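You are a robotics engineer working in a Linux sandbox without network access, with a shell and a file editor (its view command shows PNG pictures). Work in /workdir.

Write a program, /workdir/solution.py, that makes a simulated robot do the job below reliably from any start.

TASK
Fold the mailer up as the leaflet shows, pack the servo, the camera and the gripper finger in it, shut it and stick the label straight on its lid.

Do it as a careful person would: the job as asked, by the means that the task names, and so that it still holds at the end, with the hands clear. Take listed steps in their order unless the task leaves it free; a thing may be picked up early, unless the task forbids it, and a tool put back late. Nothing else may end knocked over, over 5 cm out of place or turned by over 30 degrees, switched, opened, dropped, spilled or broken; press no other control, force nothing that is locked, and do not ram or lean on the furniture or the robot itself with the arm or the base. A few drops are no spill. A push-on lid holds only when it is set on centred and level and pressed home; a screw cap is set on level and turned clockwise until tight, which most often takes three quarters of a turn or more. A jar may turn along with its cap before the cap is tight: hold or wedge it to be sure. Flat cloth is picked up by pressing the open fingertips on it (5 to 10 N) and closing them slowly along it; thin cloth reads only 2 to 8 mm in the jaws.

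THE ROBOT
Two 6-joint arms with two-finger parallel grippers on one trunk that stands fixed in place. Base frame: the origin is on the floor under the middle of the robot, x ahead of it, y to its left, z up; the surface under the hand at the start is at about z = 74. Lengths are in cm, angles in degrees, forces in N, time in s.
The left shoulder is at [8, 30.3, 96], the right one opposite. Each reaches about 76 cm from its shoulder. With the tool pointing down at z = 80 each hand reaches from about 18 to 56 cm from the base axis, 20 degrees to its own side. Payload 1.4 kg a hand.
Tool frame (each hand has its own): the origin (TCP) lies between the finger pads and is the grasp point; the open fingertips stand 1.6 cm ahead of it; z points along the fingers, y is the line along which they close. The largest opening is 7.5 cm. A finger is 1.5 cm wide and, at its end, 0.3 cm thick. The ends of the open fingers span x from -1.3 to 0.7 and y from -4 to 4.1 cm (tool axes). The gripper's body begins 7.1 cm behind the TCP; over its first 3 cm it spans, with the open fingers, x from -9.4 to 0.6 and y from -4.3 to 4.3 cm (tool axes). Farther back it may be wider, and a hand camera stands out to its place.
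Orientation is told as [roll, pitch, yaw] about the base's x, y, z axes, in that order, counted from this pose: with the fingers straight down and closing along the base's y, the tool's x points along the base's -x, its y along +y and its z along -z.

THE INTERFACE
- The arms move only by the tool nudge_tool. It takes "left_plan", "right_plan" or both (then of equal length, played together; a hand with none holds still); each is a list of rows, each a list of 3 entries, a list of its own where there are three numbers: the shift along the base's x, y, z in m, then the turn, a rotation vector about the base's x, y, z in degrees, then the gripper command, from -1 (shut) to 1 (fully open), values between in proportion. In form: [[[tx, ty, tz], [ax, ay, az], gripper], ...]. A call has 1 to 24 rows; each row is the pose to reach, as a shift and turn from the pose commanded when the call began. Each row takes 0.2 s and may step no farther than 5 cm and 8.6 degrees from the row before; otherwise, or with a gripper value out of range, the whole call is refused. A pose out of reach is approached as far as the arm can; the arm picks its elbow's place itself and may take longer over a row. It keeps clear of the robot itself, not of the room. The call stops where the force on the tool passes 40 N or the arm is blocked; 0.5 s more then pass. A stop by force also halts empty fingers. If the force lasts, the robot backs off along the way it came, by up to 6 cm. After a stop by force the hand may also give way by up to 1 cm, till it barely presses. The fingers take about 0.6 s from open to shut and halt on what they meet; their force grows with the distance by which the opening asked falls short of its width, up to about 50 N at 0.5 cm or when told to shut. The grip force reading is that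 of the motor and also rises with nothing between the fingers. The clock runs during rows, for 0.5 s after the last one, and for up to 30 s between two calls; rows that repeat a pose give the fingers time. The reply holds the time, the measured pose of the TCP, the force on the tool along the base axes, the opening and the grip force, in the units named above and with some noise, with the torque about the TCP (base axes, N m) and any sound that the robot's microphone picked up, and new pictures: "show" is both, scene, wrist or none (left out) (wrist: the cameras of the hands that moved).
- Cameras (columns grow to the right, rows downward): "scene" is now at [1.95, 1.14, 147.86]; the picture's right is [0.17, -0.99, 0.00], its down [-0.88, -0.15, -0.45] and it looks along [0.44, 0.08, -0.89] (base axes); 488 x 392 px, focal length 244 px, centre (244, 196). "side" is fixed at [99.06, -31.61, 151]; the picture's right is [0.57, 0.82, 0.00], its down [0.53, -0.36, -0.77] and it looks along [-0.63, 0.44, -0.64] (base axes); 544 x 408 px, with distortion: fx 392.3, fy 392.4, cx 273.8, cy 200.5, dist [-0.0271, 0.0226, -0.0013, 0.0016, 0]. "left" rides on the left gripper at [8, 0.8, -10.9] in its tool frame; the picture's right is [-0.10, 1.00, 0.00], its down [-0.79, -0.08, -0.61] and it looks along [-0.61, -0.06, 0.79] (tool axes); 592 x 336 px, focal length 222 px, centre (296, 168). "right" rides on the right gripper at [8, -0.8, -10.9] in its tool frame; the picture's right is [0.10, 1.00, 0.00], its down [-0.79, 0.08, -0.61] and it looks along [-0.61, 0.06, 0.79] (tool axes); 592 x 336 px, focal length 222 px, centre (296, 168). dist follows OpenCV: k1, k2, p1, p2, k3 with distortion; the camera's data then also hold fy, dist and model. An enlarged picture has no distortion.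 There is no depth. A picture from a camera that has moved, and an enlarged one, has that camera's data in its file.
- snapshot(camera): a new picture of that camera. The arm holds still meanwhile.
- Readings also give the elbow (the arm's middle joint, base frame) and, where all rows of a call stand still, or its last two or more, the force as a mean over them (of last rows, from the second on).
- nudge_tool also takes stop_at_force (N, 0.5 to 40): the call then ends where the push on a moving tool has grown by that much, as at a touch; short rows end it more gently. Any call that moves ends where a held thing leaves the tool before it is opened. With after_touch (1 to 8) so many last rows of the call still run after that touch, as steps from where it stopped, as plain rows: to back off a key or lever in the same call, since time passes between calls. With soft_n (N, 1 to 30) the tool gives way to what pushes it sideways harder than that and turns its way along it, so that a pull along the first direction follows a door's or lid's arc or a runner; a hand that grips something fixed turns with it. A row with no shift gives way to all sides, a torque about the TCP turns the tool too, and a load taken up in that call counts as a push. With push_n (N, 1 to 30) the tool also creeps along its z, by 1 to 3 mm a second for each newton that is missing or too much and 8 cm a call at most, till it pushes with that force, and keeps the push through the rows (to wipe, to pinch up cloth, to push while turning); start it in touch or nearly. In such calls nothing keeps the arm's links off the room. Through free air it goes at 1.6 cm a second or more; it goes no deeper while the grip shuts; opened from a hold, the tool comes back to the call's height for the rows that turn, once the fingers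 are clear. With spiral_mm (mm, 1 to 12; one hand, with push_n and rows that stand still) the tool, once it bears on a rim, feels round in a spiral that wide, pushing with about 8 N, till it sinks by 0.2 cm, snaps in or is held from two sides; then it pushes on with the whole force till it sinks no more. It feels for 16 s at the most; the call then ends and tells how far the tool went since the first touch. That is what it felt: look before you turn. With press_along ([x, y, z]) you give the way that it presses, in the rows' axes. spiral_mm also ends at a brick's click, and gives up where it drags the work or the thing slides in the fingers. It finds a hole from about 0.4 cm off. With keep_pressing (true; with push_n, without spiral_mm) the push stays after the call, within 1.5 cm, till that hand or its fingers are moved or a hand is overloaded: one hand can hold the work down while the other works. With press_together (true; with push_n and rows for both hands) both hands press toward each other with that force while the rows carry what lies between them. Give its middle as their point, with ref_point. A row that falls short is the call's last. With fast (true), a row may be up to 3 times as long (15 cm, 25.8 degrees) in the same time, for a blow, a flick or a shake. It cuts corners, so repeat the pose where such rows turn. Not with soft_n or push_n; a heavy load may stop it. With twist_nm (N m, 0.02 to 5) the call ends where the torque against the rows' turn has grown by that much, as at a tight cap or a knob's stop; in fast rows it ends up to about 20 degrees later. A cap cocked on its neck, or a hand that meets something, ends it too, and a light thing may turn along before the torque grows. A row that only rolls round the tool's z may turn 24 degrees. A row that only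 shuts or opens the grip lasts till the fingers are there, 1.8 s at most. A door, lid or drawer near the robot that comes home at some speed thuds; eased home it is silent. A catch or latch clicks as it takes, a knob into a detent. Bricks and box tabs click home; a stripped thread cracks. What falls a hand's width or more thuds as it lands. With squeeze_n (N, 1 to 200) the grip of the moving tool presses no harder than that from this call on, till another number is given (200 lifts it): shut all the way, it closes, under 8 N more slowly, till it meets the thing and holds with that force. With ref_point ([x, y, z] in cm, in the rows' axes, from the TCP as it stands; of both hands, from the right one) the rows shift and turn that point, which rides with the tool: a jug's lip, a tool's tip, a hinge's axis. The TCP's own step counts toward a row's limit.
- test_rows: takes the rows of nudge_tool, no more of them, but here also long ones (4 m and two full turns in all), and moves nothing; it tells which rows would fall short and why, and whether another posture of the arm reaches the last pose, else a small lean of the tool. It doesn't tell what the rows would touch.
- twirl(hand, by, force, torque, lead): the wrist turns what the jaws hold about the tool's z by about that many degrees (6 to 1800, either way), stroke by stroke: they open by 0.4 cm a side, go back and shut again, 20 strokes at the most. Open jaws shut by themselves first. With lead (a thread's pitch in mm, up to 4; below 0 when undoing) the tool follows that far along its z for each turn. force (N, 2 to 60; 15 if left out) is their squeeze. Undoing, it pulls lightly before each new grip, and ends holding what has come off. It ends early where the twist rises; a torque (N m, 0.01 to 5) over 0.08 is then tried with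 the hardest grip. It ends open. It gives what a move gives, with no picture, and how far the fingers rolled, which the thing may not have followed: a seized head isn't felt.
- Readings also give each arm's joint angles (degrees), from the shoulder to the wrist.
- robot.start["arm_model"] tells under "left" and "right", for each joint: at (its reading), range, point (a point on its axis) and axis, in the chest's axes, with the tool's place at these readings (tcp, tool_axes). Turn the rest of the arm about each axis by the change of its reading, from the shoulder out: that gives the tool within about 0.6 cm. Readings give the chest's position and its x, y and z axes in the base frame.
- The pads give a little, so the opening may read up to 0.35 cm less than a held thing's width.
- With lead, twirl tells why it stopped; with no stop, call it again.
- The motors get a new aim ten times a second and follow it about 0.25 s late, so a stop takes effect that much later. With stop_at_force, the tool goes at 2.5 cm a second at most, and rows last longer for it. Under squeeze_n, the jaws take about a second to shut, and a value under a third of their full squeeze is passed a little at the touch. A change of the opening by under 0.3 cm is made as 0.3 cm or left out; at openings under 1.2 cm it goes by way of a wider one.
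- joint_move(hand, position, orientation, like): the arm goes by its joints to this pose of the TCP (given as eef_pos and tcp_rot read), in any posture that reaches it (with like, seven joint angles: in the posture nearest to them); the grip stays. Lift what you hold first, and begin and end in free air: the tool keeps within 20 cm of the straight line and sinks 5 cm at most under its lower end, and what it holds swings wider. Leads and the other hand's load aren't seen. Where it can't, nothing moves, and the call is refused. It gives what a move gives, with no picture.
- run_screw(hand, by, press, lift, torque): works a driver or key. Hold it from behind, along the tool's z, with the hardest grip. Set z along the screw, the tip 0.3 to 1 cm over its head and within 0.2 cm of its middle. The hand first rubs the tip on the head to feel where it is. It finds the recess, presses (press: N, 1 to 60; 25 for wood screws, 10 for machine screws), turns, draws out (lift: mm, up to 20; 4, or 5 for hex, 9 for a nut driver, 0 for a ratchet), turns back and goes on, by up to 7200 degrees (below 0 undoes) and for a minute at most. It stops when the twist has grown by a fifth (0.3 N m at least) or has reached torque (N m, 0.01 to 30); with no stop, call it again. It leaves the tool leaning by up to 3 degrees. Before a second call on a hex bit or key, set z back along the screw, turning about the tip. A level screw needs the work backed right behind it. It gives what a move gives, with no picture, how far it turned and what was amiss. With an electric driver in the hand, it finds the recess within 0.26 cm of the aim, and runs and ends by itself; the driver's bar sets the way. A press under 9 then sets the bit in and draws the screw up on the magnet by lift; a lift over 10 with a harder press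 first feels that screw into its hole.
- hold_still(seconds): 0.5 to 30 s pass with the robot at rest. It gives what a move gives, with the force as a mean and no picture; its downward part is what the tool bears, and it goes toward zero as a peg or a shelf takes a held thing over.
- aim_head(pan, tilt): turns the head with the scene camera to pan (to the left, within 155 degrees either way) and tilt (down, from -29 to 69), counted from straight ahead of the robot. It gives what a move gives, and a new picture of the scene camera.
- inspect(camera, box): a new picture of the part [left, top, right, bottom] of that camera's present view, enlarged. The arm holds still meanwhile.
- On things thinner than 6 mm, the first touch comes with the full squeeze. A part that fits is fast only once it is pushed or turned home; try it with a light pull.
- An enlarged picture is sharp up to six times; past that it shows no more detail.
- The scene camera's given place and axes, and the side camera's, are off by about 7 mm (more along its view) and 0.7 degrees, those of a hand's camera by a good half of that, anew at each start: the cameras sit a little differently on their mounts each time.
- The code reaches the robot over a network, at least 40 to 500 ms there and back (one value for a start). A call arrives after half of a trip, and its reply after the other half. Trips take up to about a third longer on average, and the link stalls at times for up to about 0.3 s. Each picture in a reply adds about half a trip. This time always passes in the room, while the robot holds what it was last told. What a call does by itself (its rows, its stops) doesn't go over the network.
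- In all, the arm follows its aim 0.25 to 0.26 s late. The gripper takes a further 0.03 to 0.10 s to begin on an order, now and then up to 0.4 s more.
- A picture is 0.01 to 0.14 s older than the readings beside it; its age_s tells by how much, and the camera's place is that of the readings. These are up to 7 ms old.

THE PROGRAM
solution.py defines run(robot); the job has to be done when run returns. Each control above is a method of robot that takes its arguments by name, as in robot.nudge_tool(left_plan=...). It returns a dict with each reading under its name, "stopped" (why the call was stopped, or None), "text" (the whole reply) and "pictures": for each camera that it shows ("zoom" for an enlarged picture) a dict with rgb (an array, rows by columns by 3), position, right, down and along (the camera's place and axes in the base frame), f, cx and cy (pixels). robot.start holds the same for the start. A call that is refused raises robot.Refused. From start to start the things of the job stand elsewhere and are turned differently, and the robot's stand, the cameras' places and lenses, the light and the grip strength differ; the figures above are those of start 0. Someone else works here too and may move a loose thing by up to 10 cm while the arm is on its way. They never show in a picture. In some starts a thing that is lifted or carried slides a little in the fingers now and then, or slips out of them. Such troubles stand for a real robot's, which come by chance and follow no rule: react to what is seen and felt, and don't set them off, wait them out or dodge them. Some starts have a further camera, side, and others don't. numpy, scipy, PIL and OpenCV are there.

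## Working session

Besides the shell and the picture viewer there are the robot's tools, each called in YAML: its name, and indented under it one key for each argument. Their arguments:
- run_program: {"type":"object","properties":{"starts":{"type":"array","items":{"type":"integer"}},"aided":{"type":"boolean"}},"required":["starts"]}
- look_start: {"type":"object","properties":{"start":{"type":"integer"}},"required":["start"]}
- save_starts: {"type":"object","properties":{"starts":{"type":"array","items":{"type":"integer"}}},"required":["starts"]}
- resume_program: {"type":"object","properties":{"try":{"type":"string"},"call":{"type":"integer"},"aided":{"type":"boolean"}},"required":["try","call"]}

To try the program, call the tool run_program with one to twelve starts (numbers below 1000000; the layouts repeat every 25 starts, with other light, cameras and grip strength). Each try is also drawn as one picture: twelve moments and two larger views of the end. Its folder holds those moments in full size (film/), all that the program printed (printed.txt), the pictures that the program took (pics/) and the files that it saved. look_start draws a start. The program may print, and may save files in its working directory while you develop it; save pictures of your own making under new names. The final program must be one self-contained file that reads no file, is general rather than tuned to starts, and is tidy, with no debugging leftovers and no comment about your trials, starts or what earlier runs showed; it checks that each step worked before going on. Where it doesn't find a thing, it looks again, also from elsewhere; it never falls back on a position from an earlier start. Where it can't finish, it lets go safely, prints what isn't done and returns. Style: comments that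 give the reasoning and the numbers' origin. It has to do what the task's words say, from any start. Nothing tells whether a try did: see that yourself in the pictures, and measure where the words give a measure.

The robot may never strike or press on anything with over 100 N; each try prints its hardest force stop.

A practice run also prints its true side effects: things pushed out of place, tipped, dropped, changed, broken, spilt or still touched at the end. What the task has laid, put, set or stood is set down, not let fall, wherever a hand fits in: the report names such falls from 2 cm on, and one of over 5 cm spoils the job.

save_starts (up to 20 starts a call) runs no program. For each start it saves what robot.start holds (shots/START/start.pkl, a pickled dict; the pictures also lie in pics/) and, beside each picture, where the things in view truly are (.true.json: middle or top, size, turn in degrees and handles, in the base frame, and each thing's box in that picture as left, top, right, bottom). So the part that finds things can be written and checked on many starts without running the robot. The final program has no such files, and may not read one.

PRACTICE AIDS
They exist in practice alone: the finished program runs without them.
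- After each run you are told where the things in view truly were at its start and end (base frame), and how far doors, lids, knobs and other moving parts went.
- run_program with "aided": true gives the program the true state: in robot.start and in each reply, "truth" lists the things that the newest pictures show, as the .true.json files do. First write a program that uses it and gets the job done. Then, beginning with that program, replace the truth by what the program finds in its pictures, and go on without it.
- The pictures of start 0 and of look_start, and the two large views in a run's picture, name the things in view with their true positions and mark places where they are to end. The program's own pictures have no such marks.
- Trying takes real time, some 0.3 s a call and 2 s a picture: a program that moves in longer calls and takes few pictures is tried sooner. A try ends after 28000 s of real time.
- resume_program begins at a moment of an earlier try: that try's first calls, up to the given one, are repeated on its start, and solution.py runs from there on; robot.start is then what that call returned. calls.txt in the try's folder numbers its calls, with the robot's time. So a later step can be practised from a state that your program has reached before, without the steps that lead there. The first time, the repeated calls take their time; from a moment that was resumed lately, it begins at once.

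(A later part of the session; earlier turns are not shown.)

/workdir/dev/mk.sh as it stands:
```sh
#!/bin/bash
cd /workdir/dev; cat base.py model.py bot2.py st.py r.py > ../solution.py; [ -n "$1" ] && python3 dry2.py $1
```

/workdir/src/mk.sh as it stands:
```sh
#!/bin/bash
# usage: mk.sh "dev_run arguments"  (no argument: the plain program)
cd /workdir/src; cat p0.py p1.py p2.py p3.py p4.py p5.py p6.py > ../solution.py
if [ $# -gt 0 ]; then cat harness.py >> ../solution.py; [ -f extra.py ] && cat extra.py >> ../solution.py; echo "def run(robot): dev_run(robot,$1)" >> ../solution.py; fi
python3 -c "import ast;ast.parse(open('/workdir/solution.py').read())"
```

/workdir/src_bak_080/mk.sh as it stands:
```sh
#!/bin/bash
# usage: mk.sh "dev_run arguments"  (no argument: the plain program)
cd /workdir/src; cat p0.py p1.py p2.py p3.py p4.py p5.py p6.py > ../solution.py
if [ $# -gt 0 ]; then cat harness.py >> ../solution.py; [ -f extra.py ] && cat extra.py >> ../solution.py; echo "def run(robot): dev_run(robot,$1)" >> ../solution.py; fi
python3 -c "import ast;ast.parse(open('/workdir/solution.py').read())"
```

```bash
cd /workdir && wc -l src/*.py && cat mk.sh && cat src/p5*.py
```

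```text
    27 src/collect.py
    80 src/dry.py
     4 src/ed.py
    49 src/fake.py
   117 src/harness.py
    25 src/off.py
   132 src/p0.py
   251 src/p1.py
   458 src/p2.py
   237 src/p3.py
   248 src/p4.py
   372 src/p5.py
   307 src/p6.py
     9 src/q.py
    28 src/t1.py
    44 src/t2.py
    28 src/t3.py
    12 src/t4.py
    14 src/t5.py
    12 src/t6.py
    18 src/t7.py
  2472 totalcat: mk.sh: No such file or directory
```

```bash
cd /workdir && ls && ls src && cat src/mk.sh src/last.sh src/ctx.sh; cat src/p0.py src/p1.py
```

```text
dev
pics
runs
shots
solution.py
src
src_bak_080
start0
collect.py
ctx.sh
dry.py
dry_all.sh
ed.py
fake.py
harness.py
last.sh
mk.sh
off.py
p0.py
p1.py
p2.py
p3.py
p4.py
p5.py
p6.py
q.py
t1.py
t2.py
t3.py
t4.py
t5.py
t6.py
t7.py
#!/bin/bash
# usage: mk.sh "dev_run arguments"  (no argument: the plain program)
cd /workdir/src; cat p0.py p1.py p2.py p3.py p4.py p5.py p6.py > ../solution.py
if [ $# -gt 0 ]; then cat harness.py >> ../solution.py; [ -f extra.py ] && cat extra.py >> ../solution.py; echo "def run(robot): dev_run(robot,$1)" >> ../solution.py; fi
python3 -c "import ast;ast.parse(open('/workdir/solution.py').read())"
#!/bin/bash
# usage: last.sh [n-th last run] [tail lines]
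d=$(ls -d /workdir/runs/* | tail -${1:-1} | head -1); echo $d; date; cut -c1-210 $d/log.txt | tail -${2:-400}
cd /workdir/dev; python3 -c "
from vis import *
import glob,os
f=sorted(glob.glob('$d/z*.png'))
if f: sheet(f,min(len(f),${3:-3}),'/tmp/t.png',${4:-0.8},[os.path.basename(x)[:-4] for x in f])"
#!/bin/bash
# ctx.sh run pattern before after [width]
grep -E -B${3:-8} -A${4:-3} "$2" /workdir/runs/$1/log.txt | sed -E 's/ _go //; s/\(the readings are.*//; s/; the commanded.*//; s/a move ended early: //' | cut -c1-${5:-190}
"""Folds a mailer, packs three spares in it, shuts it and labels its lid.

Lengths are in cm, angles in degrees and forces in N. Most poses are given in the mailer's
frame: u to its right, v to its back (toward the lid), z up from the table.
"""
import copy
import itertools
from contextlib import suppress
from functools import partial

import cv2
import numpy as np
from scipy.ndimage import map_coordinates
from scipy.optimize import least_squares
from scipy.spatial.distance import cdist
from scipy.spatial.transform import Rotation

HANDS = ('left', 'right')
SIDE = {'left': -1, 'right': 1}
OTHER = {'left': 'right', 'right': 'left'}
U, V, Z = np.eye(3)
TABLE = 74.0


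class Failed(Exception):
    """A step did not work."""


class Stopped(Failed):
    """The robot ended a move early: it was blocked or overloaded."""


class Dropped(Failed):
    """What a hand carried has left its fingers."""


# ---------------------------------------------------------------- geometry

def vec(*values):
    return np.array(values, float)


def norm(v):
    return float(np.linalg.norm(v))


def unit(v):
    return np.asarray(v, float) / norm(v)


def sin(angle):
    return np.sin(np.radians(angle))


def cos(angle):
    return np.cos(np.radians(angle))


def heading(v):
    return float(np.degrees(np.arctan2(v[1], v[0])))


def wrap(angle, period=360):
    return (angle + period / 2) % period - period / 2


def from_rotvec(v):
    return cv2.Rodrigues(np.radians(np.asarray(v, float)))[0]


def rotvec(R):
    return np.degrees(Rotation.from_matrix(R).as_rotvec())


def turn(axis, angle):
    return from_rotvec(unit(axis) * angle)


def pose(p, R=np.eye(3)):
    T = np.eye(4)
    T[:3, :3], T[:3, 3] = R, p
    return T


def flat(x, y, yaw, z=TABLE):
    return pose([x, y, z], turn(Z, yaw))


def place(T):
    """x, y and yaw of a frame that lies flat."""
    return vec(T[0, 3], T[1, 3], heading(T[:, 0]))


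def inv(T):
    return pose(-T[:3, :3].T @ T[:3, 3], T[:3, :3].T)


def apply(T, p):
    return np.asarray(p, float) @ T[:3, :3].T + T[:3, 3]


def about(point, axis, angle):
    R = turn(axis, angle)
    return pose(point - R @ point, R)


def apart(A, B):
    """The distance and the angle between two poses."""
    return norm(A[:3, 3] - B[:3, 3]), norm(rotvec(A[:3, :3] @ B[:3, :3].T))


def between(A, B, share):
    return pose(A[:3, 3] + share * (B[:3, 3] - A[:3, 3]),
                from_rotvec(share * rotvec(B[:3, :3] @ A[:3, :3].T)) @ A[:3, :3])


def tool(z, x):
    """The tool's axes, given the way that the fingers point and the camera's side."""
    z = unit(z)
    x = unit(x - z * (x @ z))
    return np.c_[x, np.cross(z, x), z]


def lean(hand, out=0, near=0, roll=0):
    """Fingers down, the wrist leaning outward by `out` and toward the robot by `near`.

    At roll 0 the hand's camera is on the robot's side and the jaws close along u;
    at roll 90 the camera is on the outer side and they close along v.
    """
    s = SIDE[hand]
    return turn(U, near) @ turn(V, s * out) @ turn(Z, s * roll) @ tool(-Z, -V)


# ---------------------------------------------------------------- arms

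TIP = vec(0, 0, 1.6)    # between the fingertips, in the tool's frame
TCP = vec(0, 0, 0)
# The joints are springs with friction: their stiffness (N m/rad) and how far they trail
# a command (degrees), from how the readings follow the commands.
STIFFNESS = vec(80, 80, 80, 10, 10, 10)
TRAIL = vec(0.21, 0.65, 0.42, 0.3, 0.38, 0.36)
JOINTS = [0, 1, 3, 4, 5, 6]    # the third reading belongs to no joint
# Each joint keeps this far from its ends, and the elbow from being stretched straight.
RESERVE = np.array([(4, -4), (4, -4), (20, -4), (4, -4), (4, -4), (4, -4)])
MOST_LAG = 7.6    # the robot takes an arm for blocked when a large joint lags by 10 degrees


class Chain:
    """One arm's kinematics, from robot.start['arm_model']."""

    def __init__(self, model, chest):
        self.at = np.array(model['at'])[JOINTS]
        self.range = np.array(model['range'])[JOINTS]
        self.point = np.array(model['point'])[JOINTS] + chest
        self.axis = np.array([unit(model['axis'][i]) for i in JOINTS])
        u, _, vt = np.linalg.svd(np.array(model['tool_axes']).T)
        self.tool = pose(np.array(model['tcp']) + chest, u @ vt)

    def bent(self, offset, base):
        """The same arm with `offset` added to its joints' readings and its foot moved by `base`."""
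        chain = copy.copy(self)
        chain.at, chain.tool = self.at - offset, base @ self.tool
        chain.point, chain.axis = apply(base, self.point), self.axis @ base[:3, :3].T
        return chain

    def links(self, q):
        """The tool's pose, and a point on each joint's axis with its direction."""
        T = np.eye(4)
        points, axes = np.empty((6, 3)), np.empty((6, 3))
        for i in range(6):
            points[i], axes[i] = apply(T, self.point[i]), T[:3, :3] @ self.axis[i]
            R = from_rotvec(self.axis[i] * (q[i] - self.at[i]))
            T = T @ pose(self.point[i] - R @ self.point[i], R)
        return T @ self.tool, points, axes

    def forward(self, q):
        return self.links(q)[0]

    def solve(self, T, q, rounds=40, tip=TCP, lever=15):
        """Damped least squares from q on, with a turn counted as the shift that it gives at `lever`.

        Also tells whether T is reached, to 1 mm.
        """
        low, high = (self.range + RESERVE).T
        q = np.clip(q, low, high)
        for _ in range(rounds):
            now, points, axes = self.links(q)
            swing = cv2.Rodrigues(T[:3, :3] @ now[:3, :3].T)[0].ravel()
            error = np.r_[apply(T, tip) - apply(now, tip), lever * swing]
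            J = np.c_[np.cross(axes, apply(now, tip) - points), lever * axes].T
            for _ in range(3):
                step = np.degrees(np.linalg.solve(J.T @ J + 0.5 * np.eye(6), J.T @ error))
                stuck = (q <= low) & (step < 0) | (q >= high) & (step > 0)
                if not stuck.any():
                    break
                J[:, stuck] = 0
            q = np.clip(q + step * 25 / max(25, np.abs(step).max()), low, high)
            if np.abs(step).max() < 0.02:
                break
        return q, norm(error) < 0.1

    def nearest(self, T, q, tip):
        """Joint angles for T; at the end of its reach the tool leans about `tip` as little as it must."""
        q, reached = self.solve(T, q, tip=tip)
        if not reached:
            q = self.solve(T, q, tip=tip, lever=1.5)[0]
            off, angle = apart(self.forward(q) @ pose(tip), T @ pose(tip))
            if off > 0.3 or angle > 22:
                raise Failed('a pose is out of reach')
        return q


class Aim:
    """Where a tool is truly to be, its opening, and the push that it is to give at `tip`."""

    def __init__(self, T, gap, push=(0, 0, 0), tip=TIP):
        self.T, self.gap, self.push, self.tip = T, gap, np.array(push, float), tip

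    def but(self, shift=(0, 0, 0), back=0, gap=None, push=None):
        """The same aim, shifted in the base frame or drawn back along the fingers."""
        return Aim(pose(shift - back * self.T[:3, 2]) @ self.T, self.gap if gap is None else gap,
                   self.push if push is None else push, self.tip)


def aim(frame, point, R, gap, push=(0, 0, 0), tip=TIP):
    """The aim that puts the tool's point `tip` at `point`, all given in `frame`."""
    return Aim(frame @ pose(np.array(point, float) - R @ tip, R), gap, frame[:3, :3] @ push, tip)


class Arms:
    """Turns true poses and pushes into rows for nudge_tool."""

    def __init__(self, robot):
        self.robot, self.reply = robot, robot.start
        chest = np.array(robot.start['chest position'])
        self.model = {h: Chain(robot.start['arm_model'][h], chest) for h in HANDS}
        self.chain = dict(self.model)                   # the arms as they truly are
        self.trail = {h: np.zeros(6) for h in HANDS}    # -1 to 1: the way each joint last went
        self.bias = {h: np.zeros(3) for h in HANDS}
        self.sent = {h: self.read(h) for h in HANDS}    # the poses last commanded
        self.aim = {h: Aim(self.true(h), self.gap(h)) for h in HANDS}
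        self.heard = ''

    def call(self, name, **arguments):
        reply = getattr(self.robot, name)(**arguments)
        if 'left_eef_pos' in reply:
            self.reply = reply
        self.heard += ''.join(t for t in reply['text'].split('\n') if t.startswith('heard'))
        return reply

    def gap(self, hand):
        return self.reply[hand + '_finger_gap']

    def force(self, hand):
        return np.array(self.reply[hand + '_ft_force'])

    def angles(self, hand):
        return np.array(self.reply[hand + '_joint angles'])[JOINTS]

    def read(self, hand):
        R = Rotation.from_euler('xyz', self.reply[hand + '_tcp_rot'], degrees=True).as_matrix()
        return pose(self.reply[hand + '_eef_pos'], R @ np.diag([-1, 1, -1]))

    def correction(self, hand):
        """Takes a pose that rides on the hand from where it is read to where it truly is."""
        q = self.angles(hand)
        return self.chain[hand].forward(q) @ inv(self.model[hand].forward(q))

    def true(self, hand):
        return self.correction(hand) @ self.read(hand)

    def miss(self, hand):
        """By how much the working point of the tool is off its aim."""
        wanted = self.aim[hand]
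        return apply(self.true(hand), wanted.tip) - apply(wanted.T, wanted.tip)

    def restart(self, *hands):
        """A stop leaves the command up to 1.5 cm from where the hand is read; joint_move sets it there."""
        for hand in hands:
            self.sent[hand] = self.read(hand)
            with suppress(self.robot.Refused):
                self.call('joint_move', hand=hand, position=list(self.reply[hand + '_eef_pos']),
                          orientation=list(self.reply[hand + '_tcp_rot']), like=list(self.reply[hand + '_joint angles']))
            self.aim[hand] = Aim(self.true(hand), self.aim[hand].gap)

    def command(self, hand, wanted, q0, trail):
        """The pose to ask for: ahead of the aim by what the push and the friction take."""
        chain = self.chain[hand]
        q = chain.nearest(pose(self.bias[hand]) @ wanted.T, q0, wanted.tip)
        now, points, axes = chain.links(q)
        torque = np.cross(axes, apply(now, wanted.tip) - points) @ wanted.push / 100
        lag = np.degrees(torque / STIFFNESS)
        lag *= MOST_LAG / max(MOST_LAG, *np.abs(lag[:3]))
        trail = np.clip(trail + (q - q0) / 0.25, -1, 1)
        return self.model[hand].forward(np.clip(q + lag + TRAIL * trail, *(chain.range + RESERVE / 2).T)), q, trail

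    def plan(self, paths, step, swing, ramp):
        """Rows (command, aim, trail) by hand; the hands pass their waypoints together."""
        last, trail = dict(self.aim), dict(self.trail)
        q = {h: self.chain[h].solve(last[h].T, self.angles(h), tip=last[h].tip, lever=1.5)[0] for h in paths}
        rows = {h: [] for h in paths}
        for i in range(max(map(len, paths.values()))):
            goals = {h: path[min(i, len(path) - 1)] for h, path in paths.items()}
            count = 1
            for h, goal in goals.items():
                way = max(np.divide(apart(goal.T, last[h].T), (step, swing)))
                load = norm(goal.push - last[h].push) / ramp
                count = max(count, int(np.ceil(max(load, way + load * (0.3 if way > 1 else 1)) - 1e-6)))
            for h, goal in goals.items():
                for share in np.arange(1, count + 1) / count:
                    mid = Aim(between(last[h].T, goal.T, share), goal.gap,
                              last[h].push + share * (goal.push - last[h].push), goal.tip)
                    asked, q[h], trail[h] = self.command(h, mid, q[h], trail[h])
                    rows[h].append((asked, mid, trail[h]))
                last[h] = goal
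        return rows

    def shorten(self, rows):
        """Halves the rows that pass nudge_tool's limits of 5 cm and 8.6 degrees."""
        i = 0
        while i < len(next(iter(rows.values()))):
            before = {h: r[i - 1][0] if i else self.sent[h] for h, r in rows.items()}
            if any(max(np.divide(apart(r[i][0], before[h]), (4.8, 8.4))) > 1 for h, r in rows.items()):
                for h, r in rows.items():
                    r.insert(i, (between(before[h], r[i][0], 0.5),) + r[i][1:])
            else:
                i += 1

    def row(self, hand, asked, gap):
        sent = self.sent[hand]
        return [((asked[:3, 3] - sent[:3, 3]) / 100).tolist(),
                rotvec(asked[:3, :3] @ sent[:3, :3].T).tolist(), float(np.clip(gap / 3.75 - 1, -1, 1))]

    def go(self, step=3.0, swing=7.0, ramp=2.0, hold=0, trim=0, carrying=False, options=None, **paths):
        """Moves the hands through their aims.

        step, swing and ramp bound the shift, the turn and the change of push from row to row;
        `hold` more rows stand still at the end; `trim` is the share of the present miss
        that is made up for on top of the last call's share.
        """
        paths = {h: p if isinstance(p, list) else [p] for h, p in paths.items()}
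        for h in paths:
            self.bias[h] = np.clip(self.bias[h] - trim * self.miss(h), -1.5, 1.5) if trim else np.zeros(3)
        rows = self.plan(paths, step, swing, ramp)
        rows = {h: r + [r[-1]] * hold for h, r in rows.items()}
        for _ in range(40):
            self.shorten(rows)
            plans = {h + '_plan': [self.row(h, asked, mid.gap) for asked, mid, _ in r[:24]]
                     for h, r in rows.items()}
            reply = self.call('nudge_tool', **plans, **(options or {}))
            stop = reply['stopped'] or ('out of reach' if 'out of reach' in reply['text'] else '')
            if 'held thing left' in stop and not carrying:
                # Card that slides from between the fingers ends a call too: go on from that row.
                rows = {h: r[int(stop.split('row ')[1].split()[0]) - 1:] for h, r in rows.items()}
                count = len(next(iter(rows.values())))
                for h in HANDS:
                    rows.setdefault(h, [(self.sent[h], self.aim[h], self.trail[h])] * count)
                self.restart(*HANDS)
                continue
            if stop:
                self.restart(*(rows if 'out of reach' in stop else HANDS))
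                raise (Dropped if 'held thing left' in stop else Stopped)(f'a move ended early: {stop}')
            for h, r in rows.items():
                self.sent[h], self.aim[h], self.trail[h] = r[:24][-1]
            for h in rows:
                # So far from its command a hand bears 12 N or more, unless the robot has backed it off.
                if apart(self.sent[h], self.read(h))[0] > 7 and norm(self.force(h)) < 6:
                    self.restart(h)
                    raise Stopped(f'the {h} hand was overloaded')
            rows = {h: r[24:] for h, r in rows.items()}
            if not any(rows.values()):
                return reply
        raise Failed('a move was stopped again and again')

    def by_joints(self, hand, goal, like=None):
        """Waypoints that turn all joints evenly, which passes the wrist's straight pose well."""
        chain = self.chain[hand]
        q0 = chain.solve(self.aim[hand].T, self.angles(hand))[0]
        q1 = chain.nearest(goal.T, q0 if like is None else like, goal.tip)
        count = int(np.abs(q1 - q0).max() / 6) + 1
        return [Aim(chain.forward(q0 + (q1 - q0) * i / count), goal.gap, tip=goal.tip)
                for i in range(1, count)] + [goal]
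```

```bash
cd /workdir && cat src/p5.py
```

```text
# ---------------------------------------------------------------- folding

# A crease springs back to a little over half of the angle that it was bent by, and takes
# 2 to 4 N at a panel's edge. The pushes below are these forces along the panel's arc.
PALM = vec(0.6, 0, -7.1)    # where the gripper's body meets the root of the fingers


def each(part, value):
    return {f'{h} {part}': value for h in HANDS}


class Folder(Dragger):
    """Folds the blank into an open box."""

    def pinch(self, hand, goal, least=0.1):
        """Shuts the fingers and checks that there is card between them; card reads 0.2."""
        self.go(**{hand: goal}, hold=2)
        self.check_grip(hand, least)

    def check_grip(self, hand, least=0.1):
        if self.arms.gap(hand) < least:
            raise Failed(f'the {hand} hand has no card between its fingers')

    def check_bent(self, least, *names):
        for name in names:
            if self.folds[name] < least:
                raise Failed(f'the {name} stands at only {self.folds[name]:.0f} degrees')

    def check_follows(self, *hands, most=2.2):
        for hand in hands:
            if norm(self.arms.miss(hand)) > most:
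                raise Failed(f'the {hand} hand is held up')

    def against(self, hand, path, holder, **how):
        """The other hand holds the mailer, and leans against most of the push, or its soft arm would give way."""
        self.go(**{hand: path, OTHER[hand]: [holder.but(push=holder.push - 0.8 * a.push * [1, 1, 0]) for a in path]}, **how)

    def on_floor(self, hand, v, z=CARD, push=0):
        return self.at([SIDE[hand] * 2.5, v, z], lean(hand, 30), 0, [0, 0, -push])

    def side_of_finger(self, hand, u, v, z, push=(0, 0), gap=2, out=8):
        """The inner finger's tip at u to this hand's side, pushing (inward, upward)."""
        s = SIDE[hand]
        # Beyond 42 cm from the shoulder the hand leans, since a stretched arm follows badly.
        near = np.clip(2.2 * (norm(self.from_shoulder(hand, apply(self.M, [s * 14, v, 0]))) - 42), 0, 20)
        R = lean(hand, out, near)
        return self.at([s * u, v, z + 0.6 * sin(near)], R, gap, [-s * push[0], 0, push[1]],
                       vec(0, s * np.sign(R[0, 1]) * gap / 2, 1.6))

    def bend_inner_walls(self):
        """Squeezes the blank between its two ends, so that friction lifts them, and bends them to 40 degrees.

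        No finger gets under flat card. While both ends are held the blank is set on its place.
        """
        def edge(h, u, z, push=(0, 0)):
            return self.side_of_finger(h, u, 0, z, push)

        def arc(angle):
            across = min(3.5, angle / 8)
            push = 11 * cos(angle) + across * sin(angle), -11 * sin(angle) + across * cos(angle)
            return 17 + 6.6 * cos(angle), 6.8 * sin(angle), push

        def lift(move):
            move([(25.4, 1.2)])
            move([(25.4, 0, (0, -2.5))], step=0.4)
            move([(23.9, 0, (2, -2.5)), (23.6, 0, (11, -2))], step=0.5, ramp=1.5)
            move(map(arc, range(3, 22, 3)), step=0.5)
            if move is squeeze:
                self.M = self.work
                move([arc(21)], step=1, swing=2)
            move(map(arc, (24, 27, 30, 34, 38, 42, 46, 50)), step=0.5)
            move([(22.3, 4.6, (2, 0)), (25.4, 4)], step=1)

        def alone(waypoints, **how):
            self.against(hand, [edge(hand, *w) for w in waypoints], self.on_floor(other, 0, push=press), **how)

        squeeze = partial(self.both, edge)
        loose = each('inner', (0, 60))
        self.approach(lambda: {h: [edge(h, 25.4, 12), edge(h, 25.4, 3)] for h in HANDS}, loose, step=4.5)
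        if max(self.folds[name] for name in loose) < 8:
            lift(squeeze)
            self.folds.update(each('inner', 22))
            self.look(loose)
        # Squeezed in a row, one wall bends more than the other: so each is finished while the blank is held.
        for hand, other in OTHER.items():
            name = f'{hand} inner'
            press = 20 if self.folds[name] < 9 else 9
            self.go(**{hand: [edge(hand, 25.4, 10), edge(hand, 25.4, 10), edge(hand, 25.4, 1.5)],
                       other: [edge(other, 22, 11), self.on_floor(other, 0, 9), self.on_floor(other, 0, 1.5)]}, step=4.5)
            self.go(**{other: [self.on_floor(other, 0, push=2), self.on_floor(other, 0, push=press)]}, step=0.6, ramp=3)
            if self.folds[name] < 9:
                lift(alone)
            alone([(25.4, 0.4), (23.6, 0.5, (1.5, 0)), (22.6, 2.4, (2.5, 0.5)), (20.6, 3.8, (3, 0.5)),
                   (18.6, 4.4, (3, 0)), (17.4, 4.5, (3, 0))], step=1, hold=1)
            alone([(20.5, 4.4, (1.5, 0)), (23, 4), (25, 5)], step=1.5)
            self.folds[name] = 40
            self.go(**{hand: edge(hand, 25, 10), other: [self.on_floor(other, 0), self.on_floor(other, 0, 10)]}, ramp=5)
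        self.look(loose)
        self.check_bent(26, *loose)

    def raise_front_wall(self):
        """The left hand presses the floor down; the right one lifts the front wall and bends it far over."""
        def holder(z=CARD, push=0):
            return self.on_floor('left', 3, z, push)

        def edge(v, z, push=(0, 0), gap=2):
            R = lean('right', 0, 7, 90)
            return self.at([2.2, v, z], R, gap, [0, *push], vec(0, -np.sign(R[1, 1]) * gap / 2, 1.6))

        def arc(angle):
            return edge(-6.15 - 6.65 * cos(angle), 6.8 * sin(angle),
                        (np.interp(angle, [0, 15, 25], [14, 14, 11]), np.interp(angle, [0, 10, 20], [-1, 0.5, 1])))

        def behind(angle, push):
            normal = vec(0, sin(angle), cos(angle))
            point = vec(np.interp(angle, [60, 110], [2.2, 4.5]), -6.15 - 5.6 * cos(angle), 0.14 + 5.6 * sin(angle))
            R = lean('right', np.interp(angle, [60, 110], [0, 25]), np.interp(angle, [60, 150], [7, 3]), 90)
            return self.at(point - 0.45 * normal, R, 0, push * normal)

        def against(path, **how):
            self.against('right', path, holder(push=20), **how)

        loose = {'front': (0, 90)}
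        self.approach(lambda: dict(left=[holder(10)], right=[edge(-13, 12)]), loose)
        if self.folds['front'] < 60:
            self.go(left=holder(1.5), right=[edge(-14.2, 8), edge(-14.2, 1.2)])
            self.go(left=[holder(push=2), holder(push=20)], right=edge(-14.2, 0, (0, -2.5)), step=0.5, ramp=3)
            if self.folds['front'] < 15:
                against([edge(-13, 0, (2, -2.5)), edge(-12.8, 0, (14, -2))], step=0.5, ramp=1.5)
                against([arc(a) for a in range(3, 25, 3)], step=0.5)
                against([edge(-12.8, 2.2, (1, 0)), edge(-14.2, 2)], step=1, ramp=3)
            # The wall now stands a centimetre off the table, and the fingers take it lower down.
            against([edge(-13.8, 2, gap=0), edge(-13.7, 0, (0, -1), 0)], step=1)
            against([edge(-13, 0, (3, -1), 0), edge(-12.7, 0.9, (5, 0.5), 0), edge(-11.7, 2.5, (4.5, 1.5), 0),
                     edge(-10.4, 3.8, (4, 1.5), 0)], step=0.7)
            against([behind(a, np.interp(a, [65, 135, 150], [3.3, 4.5, 9])) for a in (65, 90, 115, 135, 148)],
                    step=1.2, hold=2)
            against([behind(a, f) for a, f in ((135, 3), (110, 1.5), (85, 0), (65, 0))], step=2)
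            self.folds['front'] = 78
        self.go(right=self.at([9, -10, 12], lean('right', 20, 5, 90), 0), left=[holder(), holder(10)], ramp=5)
        self.look(loose)
        self.check_bent(60, 'front')
        self.folds['front'] = 78

    def fold_front_ear(self, hand):
        """The other hand holds the front wall while this one swings its ear round against it."""
        other, s, name = OTHER[hand], SIDE[hand], f'{hand} front ear'
        tilt = 90 - 79

        def clamp(gap, push=(0, 0, 0)):
            point = vec(-s * 6, -6.15 - 5.3 * sin(tilt), 0.14 + 5.3 * cos(tilt))
            return self.at(point, lean(other, 22, tilt, 90), gap, push, TCP)

        def behind(angle, push=0, off=0.9):
            wall = self.M @ about(vec(0, -6.15, 0.14), U, tilt)
            along, normal = vec(s * cos(angle), sin(angle), 0), vec(-s * sin(angle), cos(angle), 0)
            R = lean(hand, np.interp(angle, [0, 90, 170], [32, 30, 20]), np.interp(angle, [0, 90, 160], [0, -5, -10]),
                     np.interp(angle, [60, 140], [90, 0]))
            return aim(wall, vec(s * 9.49, -6.15, 3.6) + 4 * along - off * normal, R, 0, push * normal)

        def against(path, **how):
            self.against(hand, path, clamp(0, [0, 0, -13]), **how)

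        self.approach(lambda: {other: [clamp(4.5).but(back=7)], hand: [behind(-3, off=2.2).but(back=10)]})
        self.go(**{other: clamp(4.5)})
        self.pinch(other, clamp(0))
        # Meanwhile the box goes back to where the hands reach all of it, with 3 cm of table before it.
        self.M = flat(max(38.5, self.edge + 9.2), self.work[1, 3], -90)
        self.go(**{other: clamp(0), hand: behind(-3, off=2.2).but(back=10)}, step=1.2, swing=2, hold=1)
        self.go(**{other: clamp(0, -13 * Z)}, ramp=3, trim=0.6)
        self.look()
        against([behind(-3, off=2.2).but(back=7), behind(-3, off=2.2)])
        against([behind(a, np.interp(a, [-3, 12, 170], [0, 2, 2.5])) for a in range(0, 169, 12)], step=1.5, hold=2)
        self.check_follows(hand)
        against([behind(a, f) for a, f in ((165, 2), (150, 1.5), (135, 1), (120, 0.6), (105, 0), (90, 0))], step=2)
        self.folds[name] = 92
        self.go(**{hand: [behind(90, off=1.4), behind(90, off=1.4).but(back=9)], other: clamp(0)}, ramp=4)
        self.go(**{other: clamp(2.5)}, hold=1)
        self.go(**{other: clamp(2.5).but(back=7)})

    def fold_back_ears(self):
        """Lifts both back ears by friction, then gets under them and lays them over on the back wall."""
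        def edge(h, u, z, push=(0, 0), gap=2, out=8):
            return self.side_of_finger(h, u, 9, z, push, gap, out)

        def arc(angle):
            push = np.interp(angle, [0, 15, 25, 40], [7.5, 7.5, 5.5, 3.5]), np.interp(angle, [0, 6, 30], [-1, 0.3, 0.5])
            return 9.49 + 5.6 * cos(angle), 5.8 * sin(angle), push

        def behind(angle, push):
            return (9.49 + 4.3 * cos(angle) + 0.5 * sin(angle), 0.14 + 4.3 * sin(angle) - 0.5 * cos(angle),
                    (push * sin(angle), push * cos(angle)), 0, np.interp(angle, [45, 110], [8, 20]))

        loose = each('back ear', (0, 110))
        self.both(lambda h: self.at([SIDE[h] * 18, -2, 14], lean(h, 12, 0, 30), 2), [()], step=4.5, swing=8)
        self.approach(lambda: {h: [edge(h, 17, 11)] for h in HANDS}, loose)
        if min(self.folds[name] for name in loose) < 70:
            self.both(edge, [(16.6, 1.2)])
            self.both(edge, [(16.6, 0, (0, -2.5))], step=0.4)
            self.both(edge, [(15.3, 0, (2, -2.5)), (15.1, 0, (7.5, -2))], step=0.5, ramp=1.5)
            self.both(edge, map(arc, (3, 6, 9, 12, 15, 18, 21, 25, 30, 35, 40)), step=0.5)
            self.both(edge, [(15, 3.5, (0.5, 0)), (17, 3)], step=1)
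            self.both(edge, [(16.5, 3, (0, 0), 0), (16.3, 0.3, (0, 0), 0)], step=1.5)
            self.both(edge, [(15, 0.4, (1.5, 0), 0), (14.4, 1.3, (2, 0.3), 0), (13.3, 2.4, (1.8, 0.5), 0),
                             (11.8, 3.6, (1.8, 0.4), 0)], step=0.7)
            self.both(edge, [behind(a, 2 + (a - 90) / 160) for a in (90, 110, 130, 150, 162, 172)], step=1, hold=2)
            self.both(edge, [behind(a, f) for a, f in ((160, 2), (140, 1.3), (120, 0.7), (100, 0), (80, 0))]
                      + [(13, 11, (0, 0), 0), (20, 12, (0, 0), 0)], step=2)
            self.folds.update(each('back ear', 90))
            self.look(loose)
        self.check_bent(70, *loose)

    def back_ear(self, hand, wall, attitude, gap, push=0):
        """Astride a back ear, with the back wall at the angle `wall`; at attitude 90 along the wall's normal."""
        frame = self.M @ about(vec(0, 6.15, 0.14), U, wall)
        return aim(frame, [SIDE[hand] * 9.45, 9.5, 4.3], lean(hand, 0, attitude - 90), gap, tip=TCP).but(push=-push * Z)

    def raise_back_wall(self):
        """Raises the back wall by its ears, the right hand halfway and the left one fully; the left holds on."""
        def take(hand, wall, attitude):
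            self.go(**{hand: self.back_ear(hand, wall, attitude, 3.5)})
            self.pinch(hand, self.back_ear(hand, wall, attitude, 0))

        def hover(hand, wall, attitude):
            return self.back_ear(hand, wall, attitude + 8, 3.5).but(back=5)

        aside = {h: self.at([SIDE[h] * 19, -3, 14], lean(h, 15, 15), 3.5) for h in HANDS}
        self.go(**aside, step=4)
        self.look({'back': (0, 70)})
        if self.folds['back'] < 25:
            start, half = self.folds['back'], 42
            # Farther from the robot, the hand must lean to reach.
            attitude = 90 + np.clip(2.5 * (self.M[0, 3] - 39) + 0.6 * self.M[1, 3], 0, 14)
            self.approach(lambda: dict(right=hover('right', start, attitude)))
            take('right', start, attitude)
            self.go(right=[self.back_ear('right', a, attitude, 0, 4) for a in np.linspace(start, half, 6)[1:]], step=1.5)
            self.folds['back'] = half
            self.go(left=hover('left', half, 47))
            take('left', half, 47)
            self.go(right=self.back_ear('right', half, attitude, 3), left=self.back_ear('left', half, 47, 0, 4), hold=1)
            self.go(right=[self.back_ear('right', half, 70, 3.5).but(back=6), aside['right']])
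        else:
            half = self.folds['back']
            self.go(left=hover('left', half, 47))
            take('left', half, 47)
        self.go(left=[self.back_ear('left', a, 47, 0, 5) for a in np.linspace(half, 92, 6)[1:]], step=1.5)
        self.go(left=self.back_ear('left', 92, 47, 0, 12), ramp=3)
        self.folds['back'] = 90
        self.check_grip('left')

    def raise_side_wall(self, hand):
        """Pulls an outer wall up by its inner wall; let go, it rests at about 40 degrees."""
        s = SIDE[hand]

        def inner(wall, slope, gap, push=0, beyond=0):
            radius = 3.9 + beyond
            R = lean(hand, 90 - slope)
            R = turn(R[:, 1] * np.sign(R[0, 1]), 30) @ R
            point = s * (9.83 + 7.4 * cos(wall) + radius * cos(slope)), -1.5, 0.15 + 7.4 * sin(wall) + radius * sin(slope)
            return self.at(point, R, gap, [-s * push * sin(wall), 0, push * cos(wall)])

        # The lower finger comes down 2 cm beyond the inner wall's edge, and then goes under it.
        outward = s * self.M[:3, 0]
        self.approach(lambda: {hand: inner(0, 65, 5, beyond=7).but(2.5 * outward)}, {f'{hand} wall': (0, 50)})
        if self.folds[f'{hand} wall'] < 22:
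            self.go(**{hand: [inner(0, 60, 5).but(3 * outward), inner(0, 58, 5, beyond=-0.8)]}, step=2)
            self.pinch(hand, inner(0, 62, 0, beyond=-0.5))
            self.go(**{hand: [inner(w, a, 0, 2.5, -0.5) for w, a in ((20, 70), (45, 82), (62, 92), (76, 100))]},
                    step=1.5)
            self.go(**{hand: inner(79, 106, 0, 3.5, -0.5)}, hold=2, trim=1)
            self.check_grip(hand)
            self.go(**{hand: inner(48, 85, 0)}, step=1.5)
            self.go(**{hand: inner(48, 85, 3)})
            self.folds.update({f'{hand} wall': 38, f'{hand} inner': 39})
        self.go(**{hand: inner(48, 85, 3, beyond=5)})

    def roll_inner_wall(self, hand):
        """One finger pushes the outer wall up while the other rolls the inner wall over the ears."""
        s = SIDE[hand]

        def tips(inside, outside, push=(0, 0), v=2.8, near=45):
            span, middle = np.subtract(outside, inside), np.add(outside, inside) / 2
            R = lean(hand, -heading(span))
            R = turn(R[:, 1] * np.sign(R[0, 1]), near) @ R
            return self.at([s * middle[0], v, middle[1]], R, min(7.5, norm(span)), [-s * push[0], 0, push[1]])

        def rolled(angle, outside, push):
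            return tips((9.5 + 4.3 * cos(angle) + 0.2 * sin(angle), 6.9 + 4.3 * sin(angle) - 0.2 * cos(angle)),
                        outside, push)

        self.go(**{hand: [tips((19.5, 16), (22, 15.5), v=1, near=35), tips((19.5, 8), (22, 7.3))]})
        self.go(**{hand: [tips((15.8, 7.8), (20.5, 5), (0.5, 0)), tips((12.7, 8.4), (17.6, 4.6), (1, 0.5)),
                          tips((10.8, 9.3), (15.9, 5.7), (1.5, 0.7))]}, step=1.5)
        self.folds.update({f'{hand} wall': 80, f'{hand} inner': 60})
        self.go(**{hand: tips((9, 9.4), (14.2, 5.7), (2, -0.5))}, step=1.5)
        self.go(**{hand: tips((6.8, 9.2), (11.6, 5.4), (2.5, -1))}, step=1.5)
        for waypoint in ((160, (10.4, 4.6), (3, -2)), (180, (10, 4.2), (3, -3)), (200, (10, 3.8), (3, -3)),
                         (220, (10, 3.3), (3, -3)), (240, (10, 3), (2.5, -4)), (255, (10, 2.8), (2, -4))):
            self.go(**{hand: rolled(*waypoint)}, step=1, hold=1)
            self.check_follows(hand)
        self.folds.update({f'{hand} wall': 90, f'{hand} rim': 90, f'{hand} inner': 90})

    def seat_inner_wall(self, hand):
        """The palm presses the wall's top down, with the fingers shut on it, till the tabs click home."""
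        s = SIDE[hand]

        def palm(z, gap, push, near=54):
            return self.at([s * 9.5, -3.2, z], lean(hand, 0, near), gap, [-s, 0, -push], PALM)

        self.arms.heard = ''
        self.go(**{hand: palm(7.3, 1.7, 10, 52)}, step=0.5, hold=1)
        # The squeeze levers the ears down. Rocking makes the fingers slide, so that the card slips down between them.
        # At the click the wall's top is still some degrees high, so one more round follows.
        for squeeze in (13, 13, 13, 13, 13, 13, 13, 20, 20, 8, 8, 30, 13, 8, 13, 13):
            clicked = 'click' in self.arms.heard
            with suppress(Stopped):
                self.go(**{hand: [palm(7.1, 0, 25, near) for near in (54, 48, 60, 48, 60, 54)]}, swing=3, ramp=3,
                        options=dict(squeeze_n=squeeze))
            if clicked:
                break
        with suppress(Stopped):
            self.go(**{hand: palm(7.1, 1.5, 23)}, hold=4, ramp=3)
        self.go(**{hand: palm(7.5, 2.5, 0)}, ramp=5, options=dict(squeeze_n=200))
        if 'click' not in self.arms.heard:
            raise Failed(f'the {hand} wall\'s tabs did not click home')
        self.folds.update({'front': 90, f'{hand} front ear': 90, f'{hand} back ear': 90})

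    def side_wall(self, hand, gap, push=0, z=4.5, v=-1):
        return self.at([SIDE[hand] * 9.5, v, z], lean(hand, 0, 25), gap, [0, 0, -push], TCP)

    def change_holder(self):
        """The right hand takes over holding the box, by the wall that it has just locked."""
        self.go(right=self.side_wall('right', 2.5))
        self.pinch('right', self.side_wall('right', 0), 0.6)
        self.go(right=self.side_wall('right', 0, 10), left=self.back_ear('left', 92, 47, 0), ramp=4)
        self.go(left=self.back_ear('left', 92, 47, 2.5), hold=1)
        self.go(left=[self.arms.aim['left'].but(shift=6.5 * Z), self.at([-20, -3, 14], lean('left', 15, 25), 3.5)])

    def hold_right_wall(self):
        if self.arms.aim['right'].gap > 0:
            self.approach(lambda: dict(right=self.side_wall('right', 3.5, z=11, v=-4)))
            self.go(right=self.side_wall('right', 3.5))
            self.pinch('right', self.side_wall('right', 0), 0.6)
            self.go(right=self.side_wall('right', 0, 10), ramp=4)

    def box_place(self):
        """The lid is shut best a little farther from the robot than the walls are folded."""
        return flat(44, np.clip(self.M[1, 3], -1, 2), -90)

    def slide_box(self):
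        """Both hands, astride the side walls, slide the box to its place."""
        self.go(left=self.side_wall('left', 2.5), right=self.side_wall('right', 0), ramp=4)
        self.pinch('left', self.side_wall('left', 0), 0.6)
        self.check_grip('right', 0.6)
        self.M = self.box_place()
        self.both(self.side_wall, [(0,)], step=1.2, swing=2)
        self.both(self.side_wall, [(0,)], trim=0.8, hold=1)
        self.both(self.side_wall, [(3,)], hold=1)
        self.both(self.side_wall, [(3, 0, 12, -4.5)])

    def centre_box(self):
        """Looks at the open box, and slides it back if it has been moved."""
        self.park()
        self.look()
        if max(np.divide(apart(self.M, self.box_place()), (3, 6))) > 1:
            self.approach(lambda: {h: self.side_wall(h, 3.5, z=12, v=-4.5) for h in HANDS}, step=4.5, swing=8)
            self.both(self.side_wall, [(3.5,)])
            self.slide_box()
            self.park()
            self.look()
```

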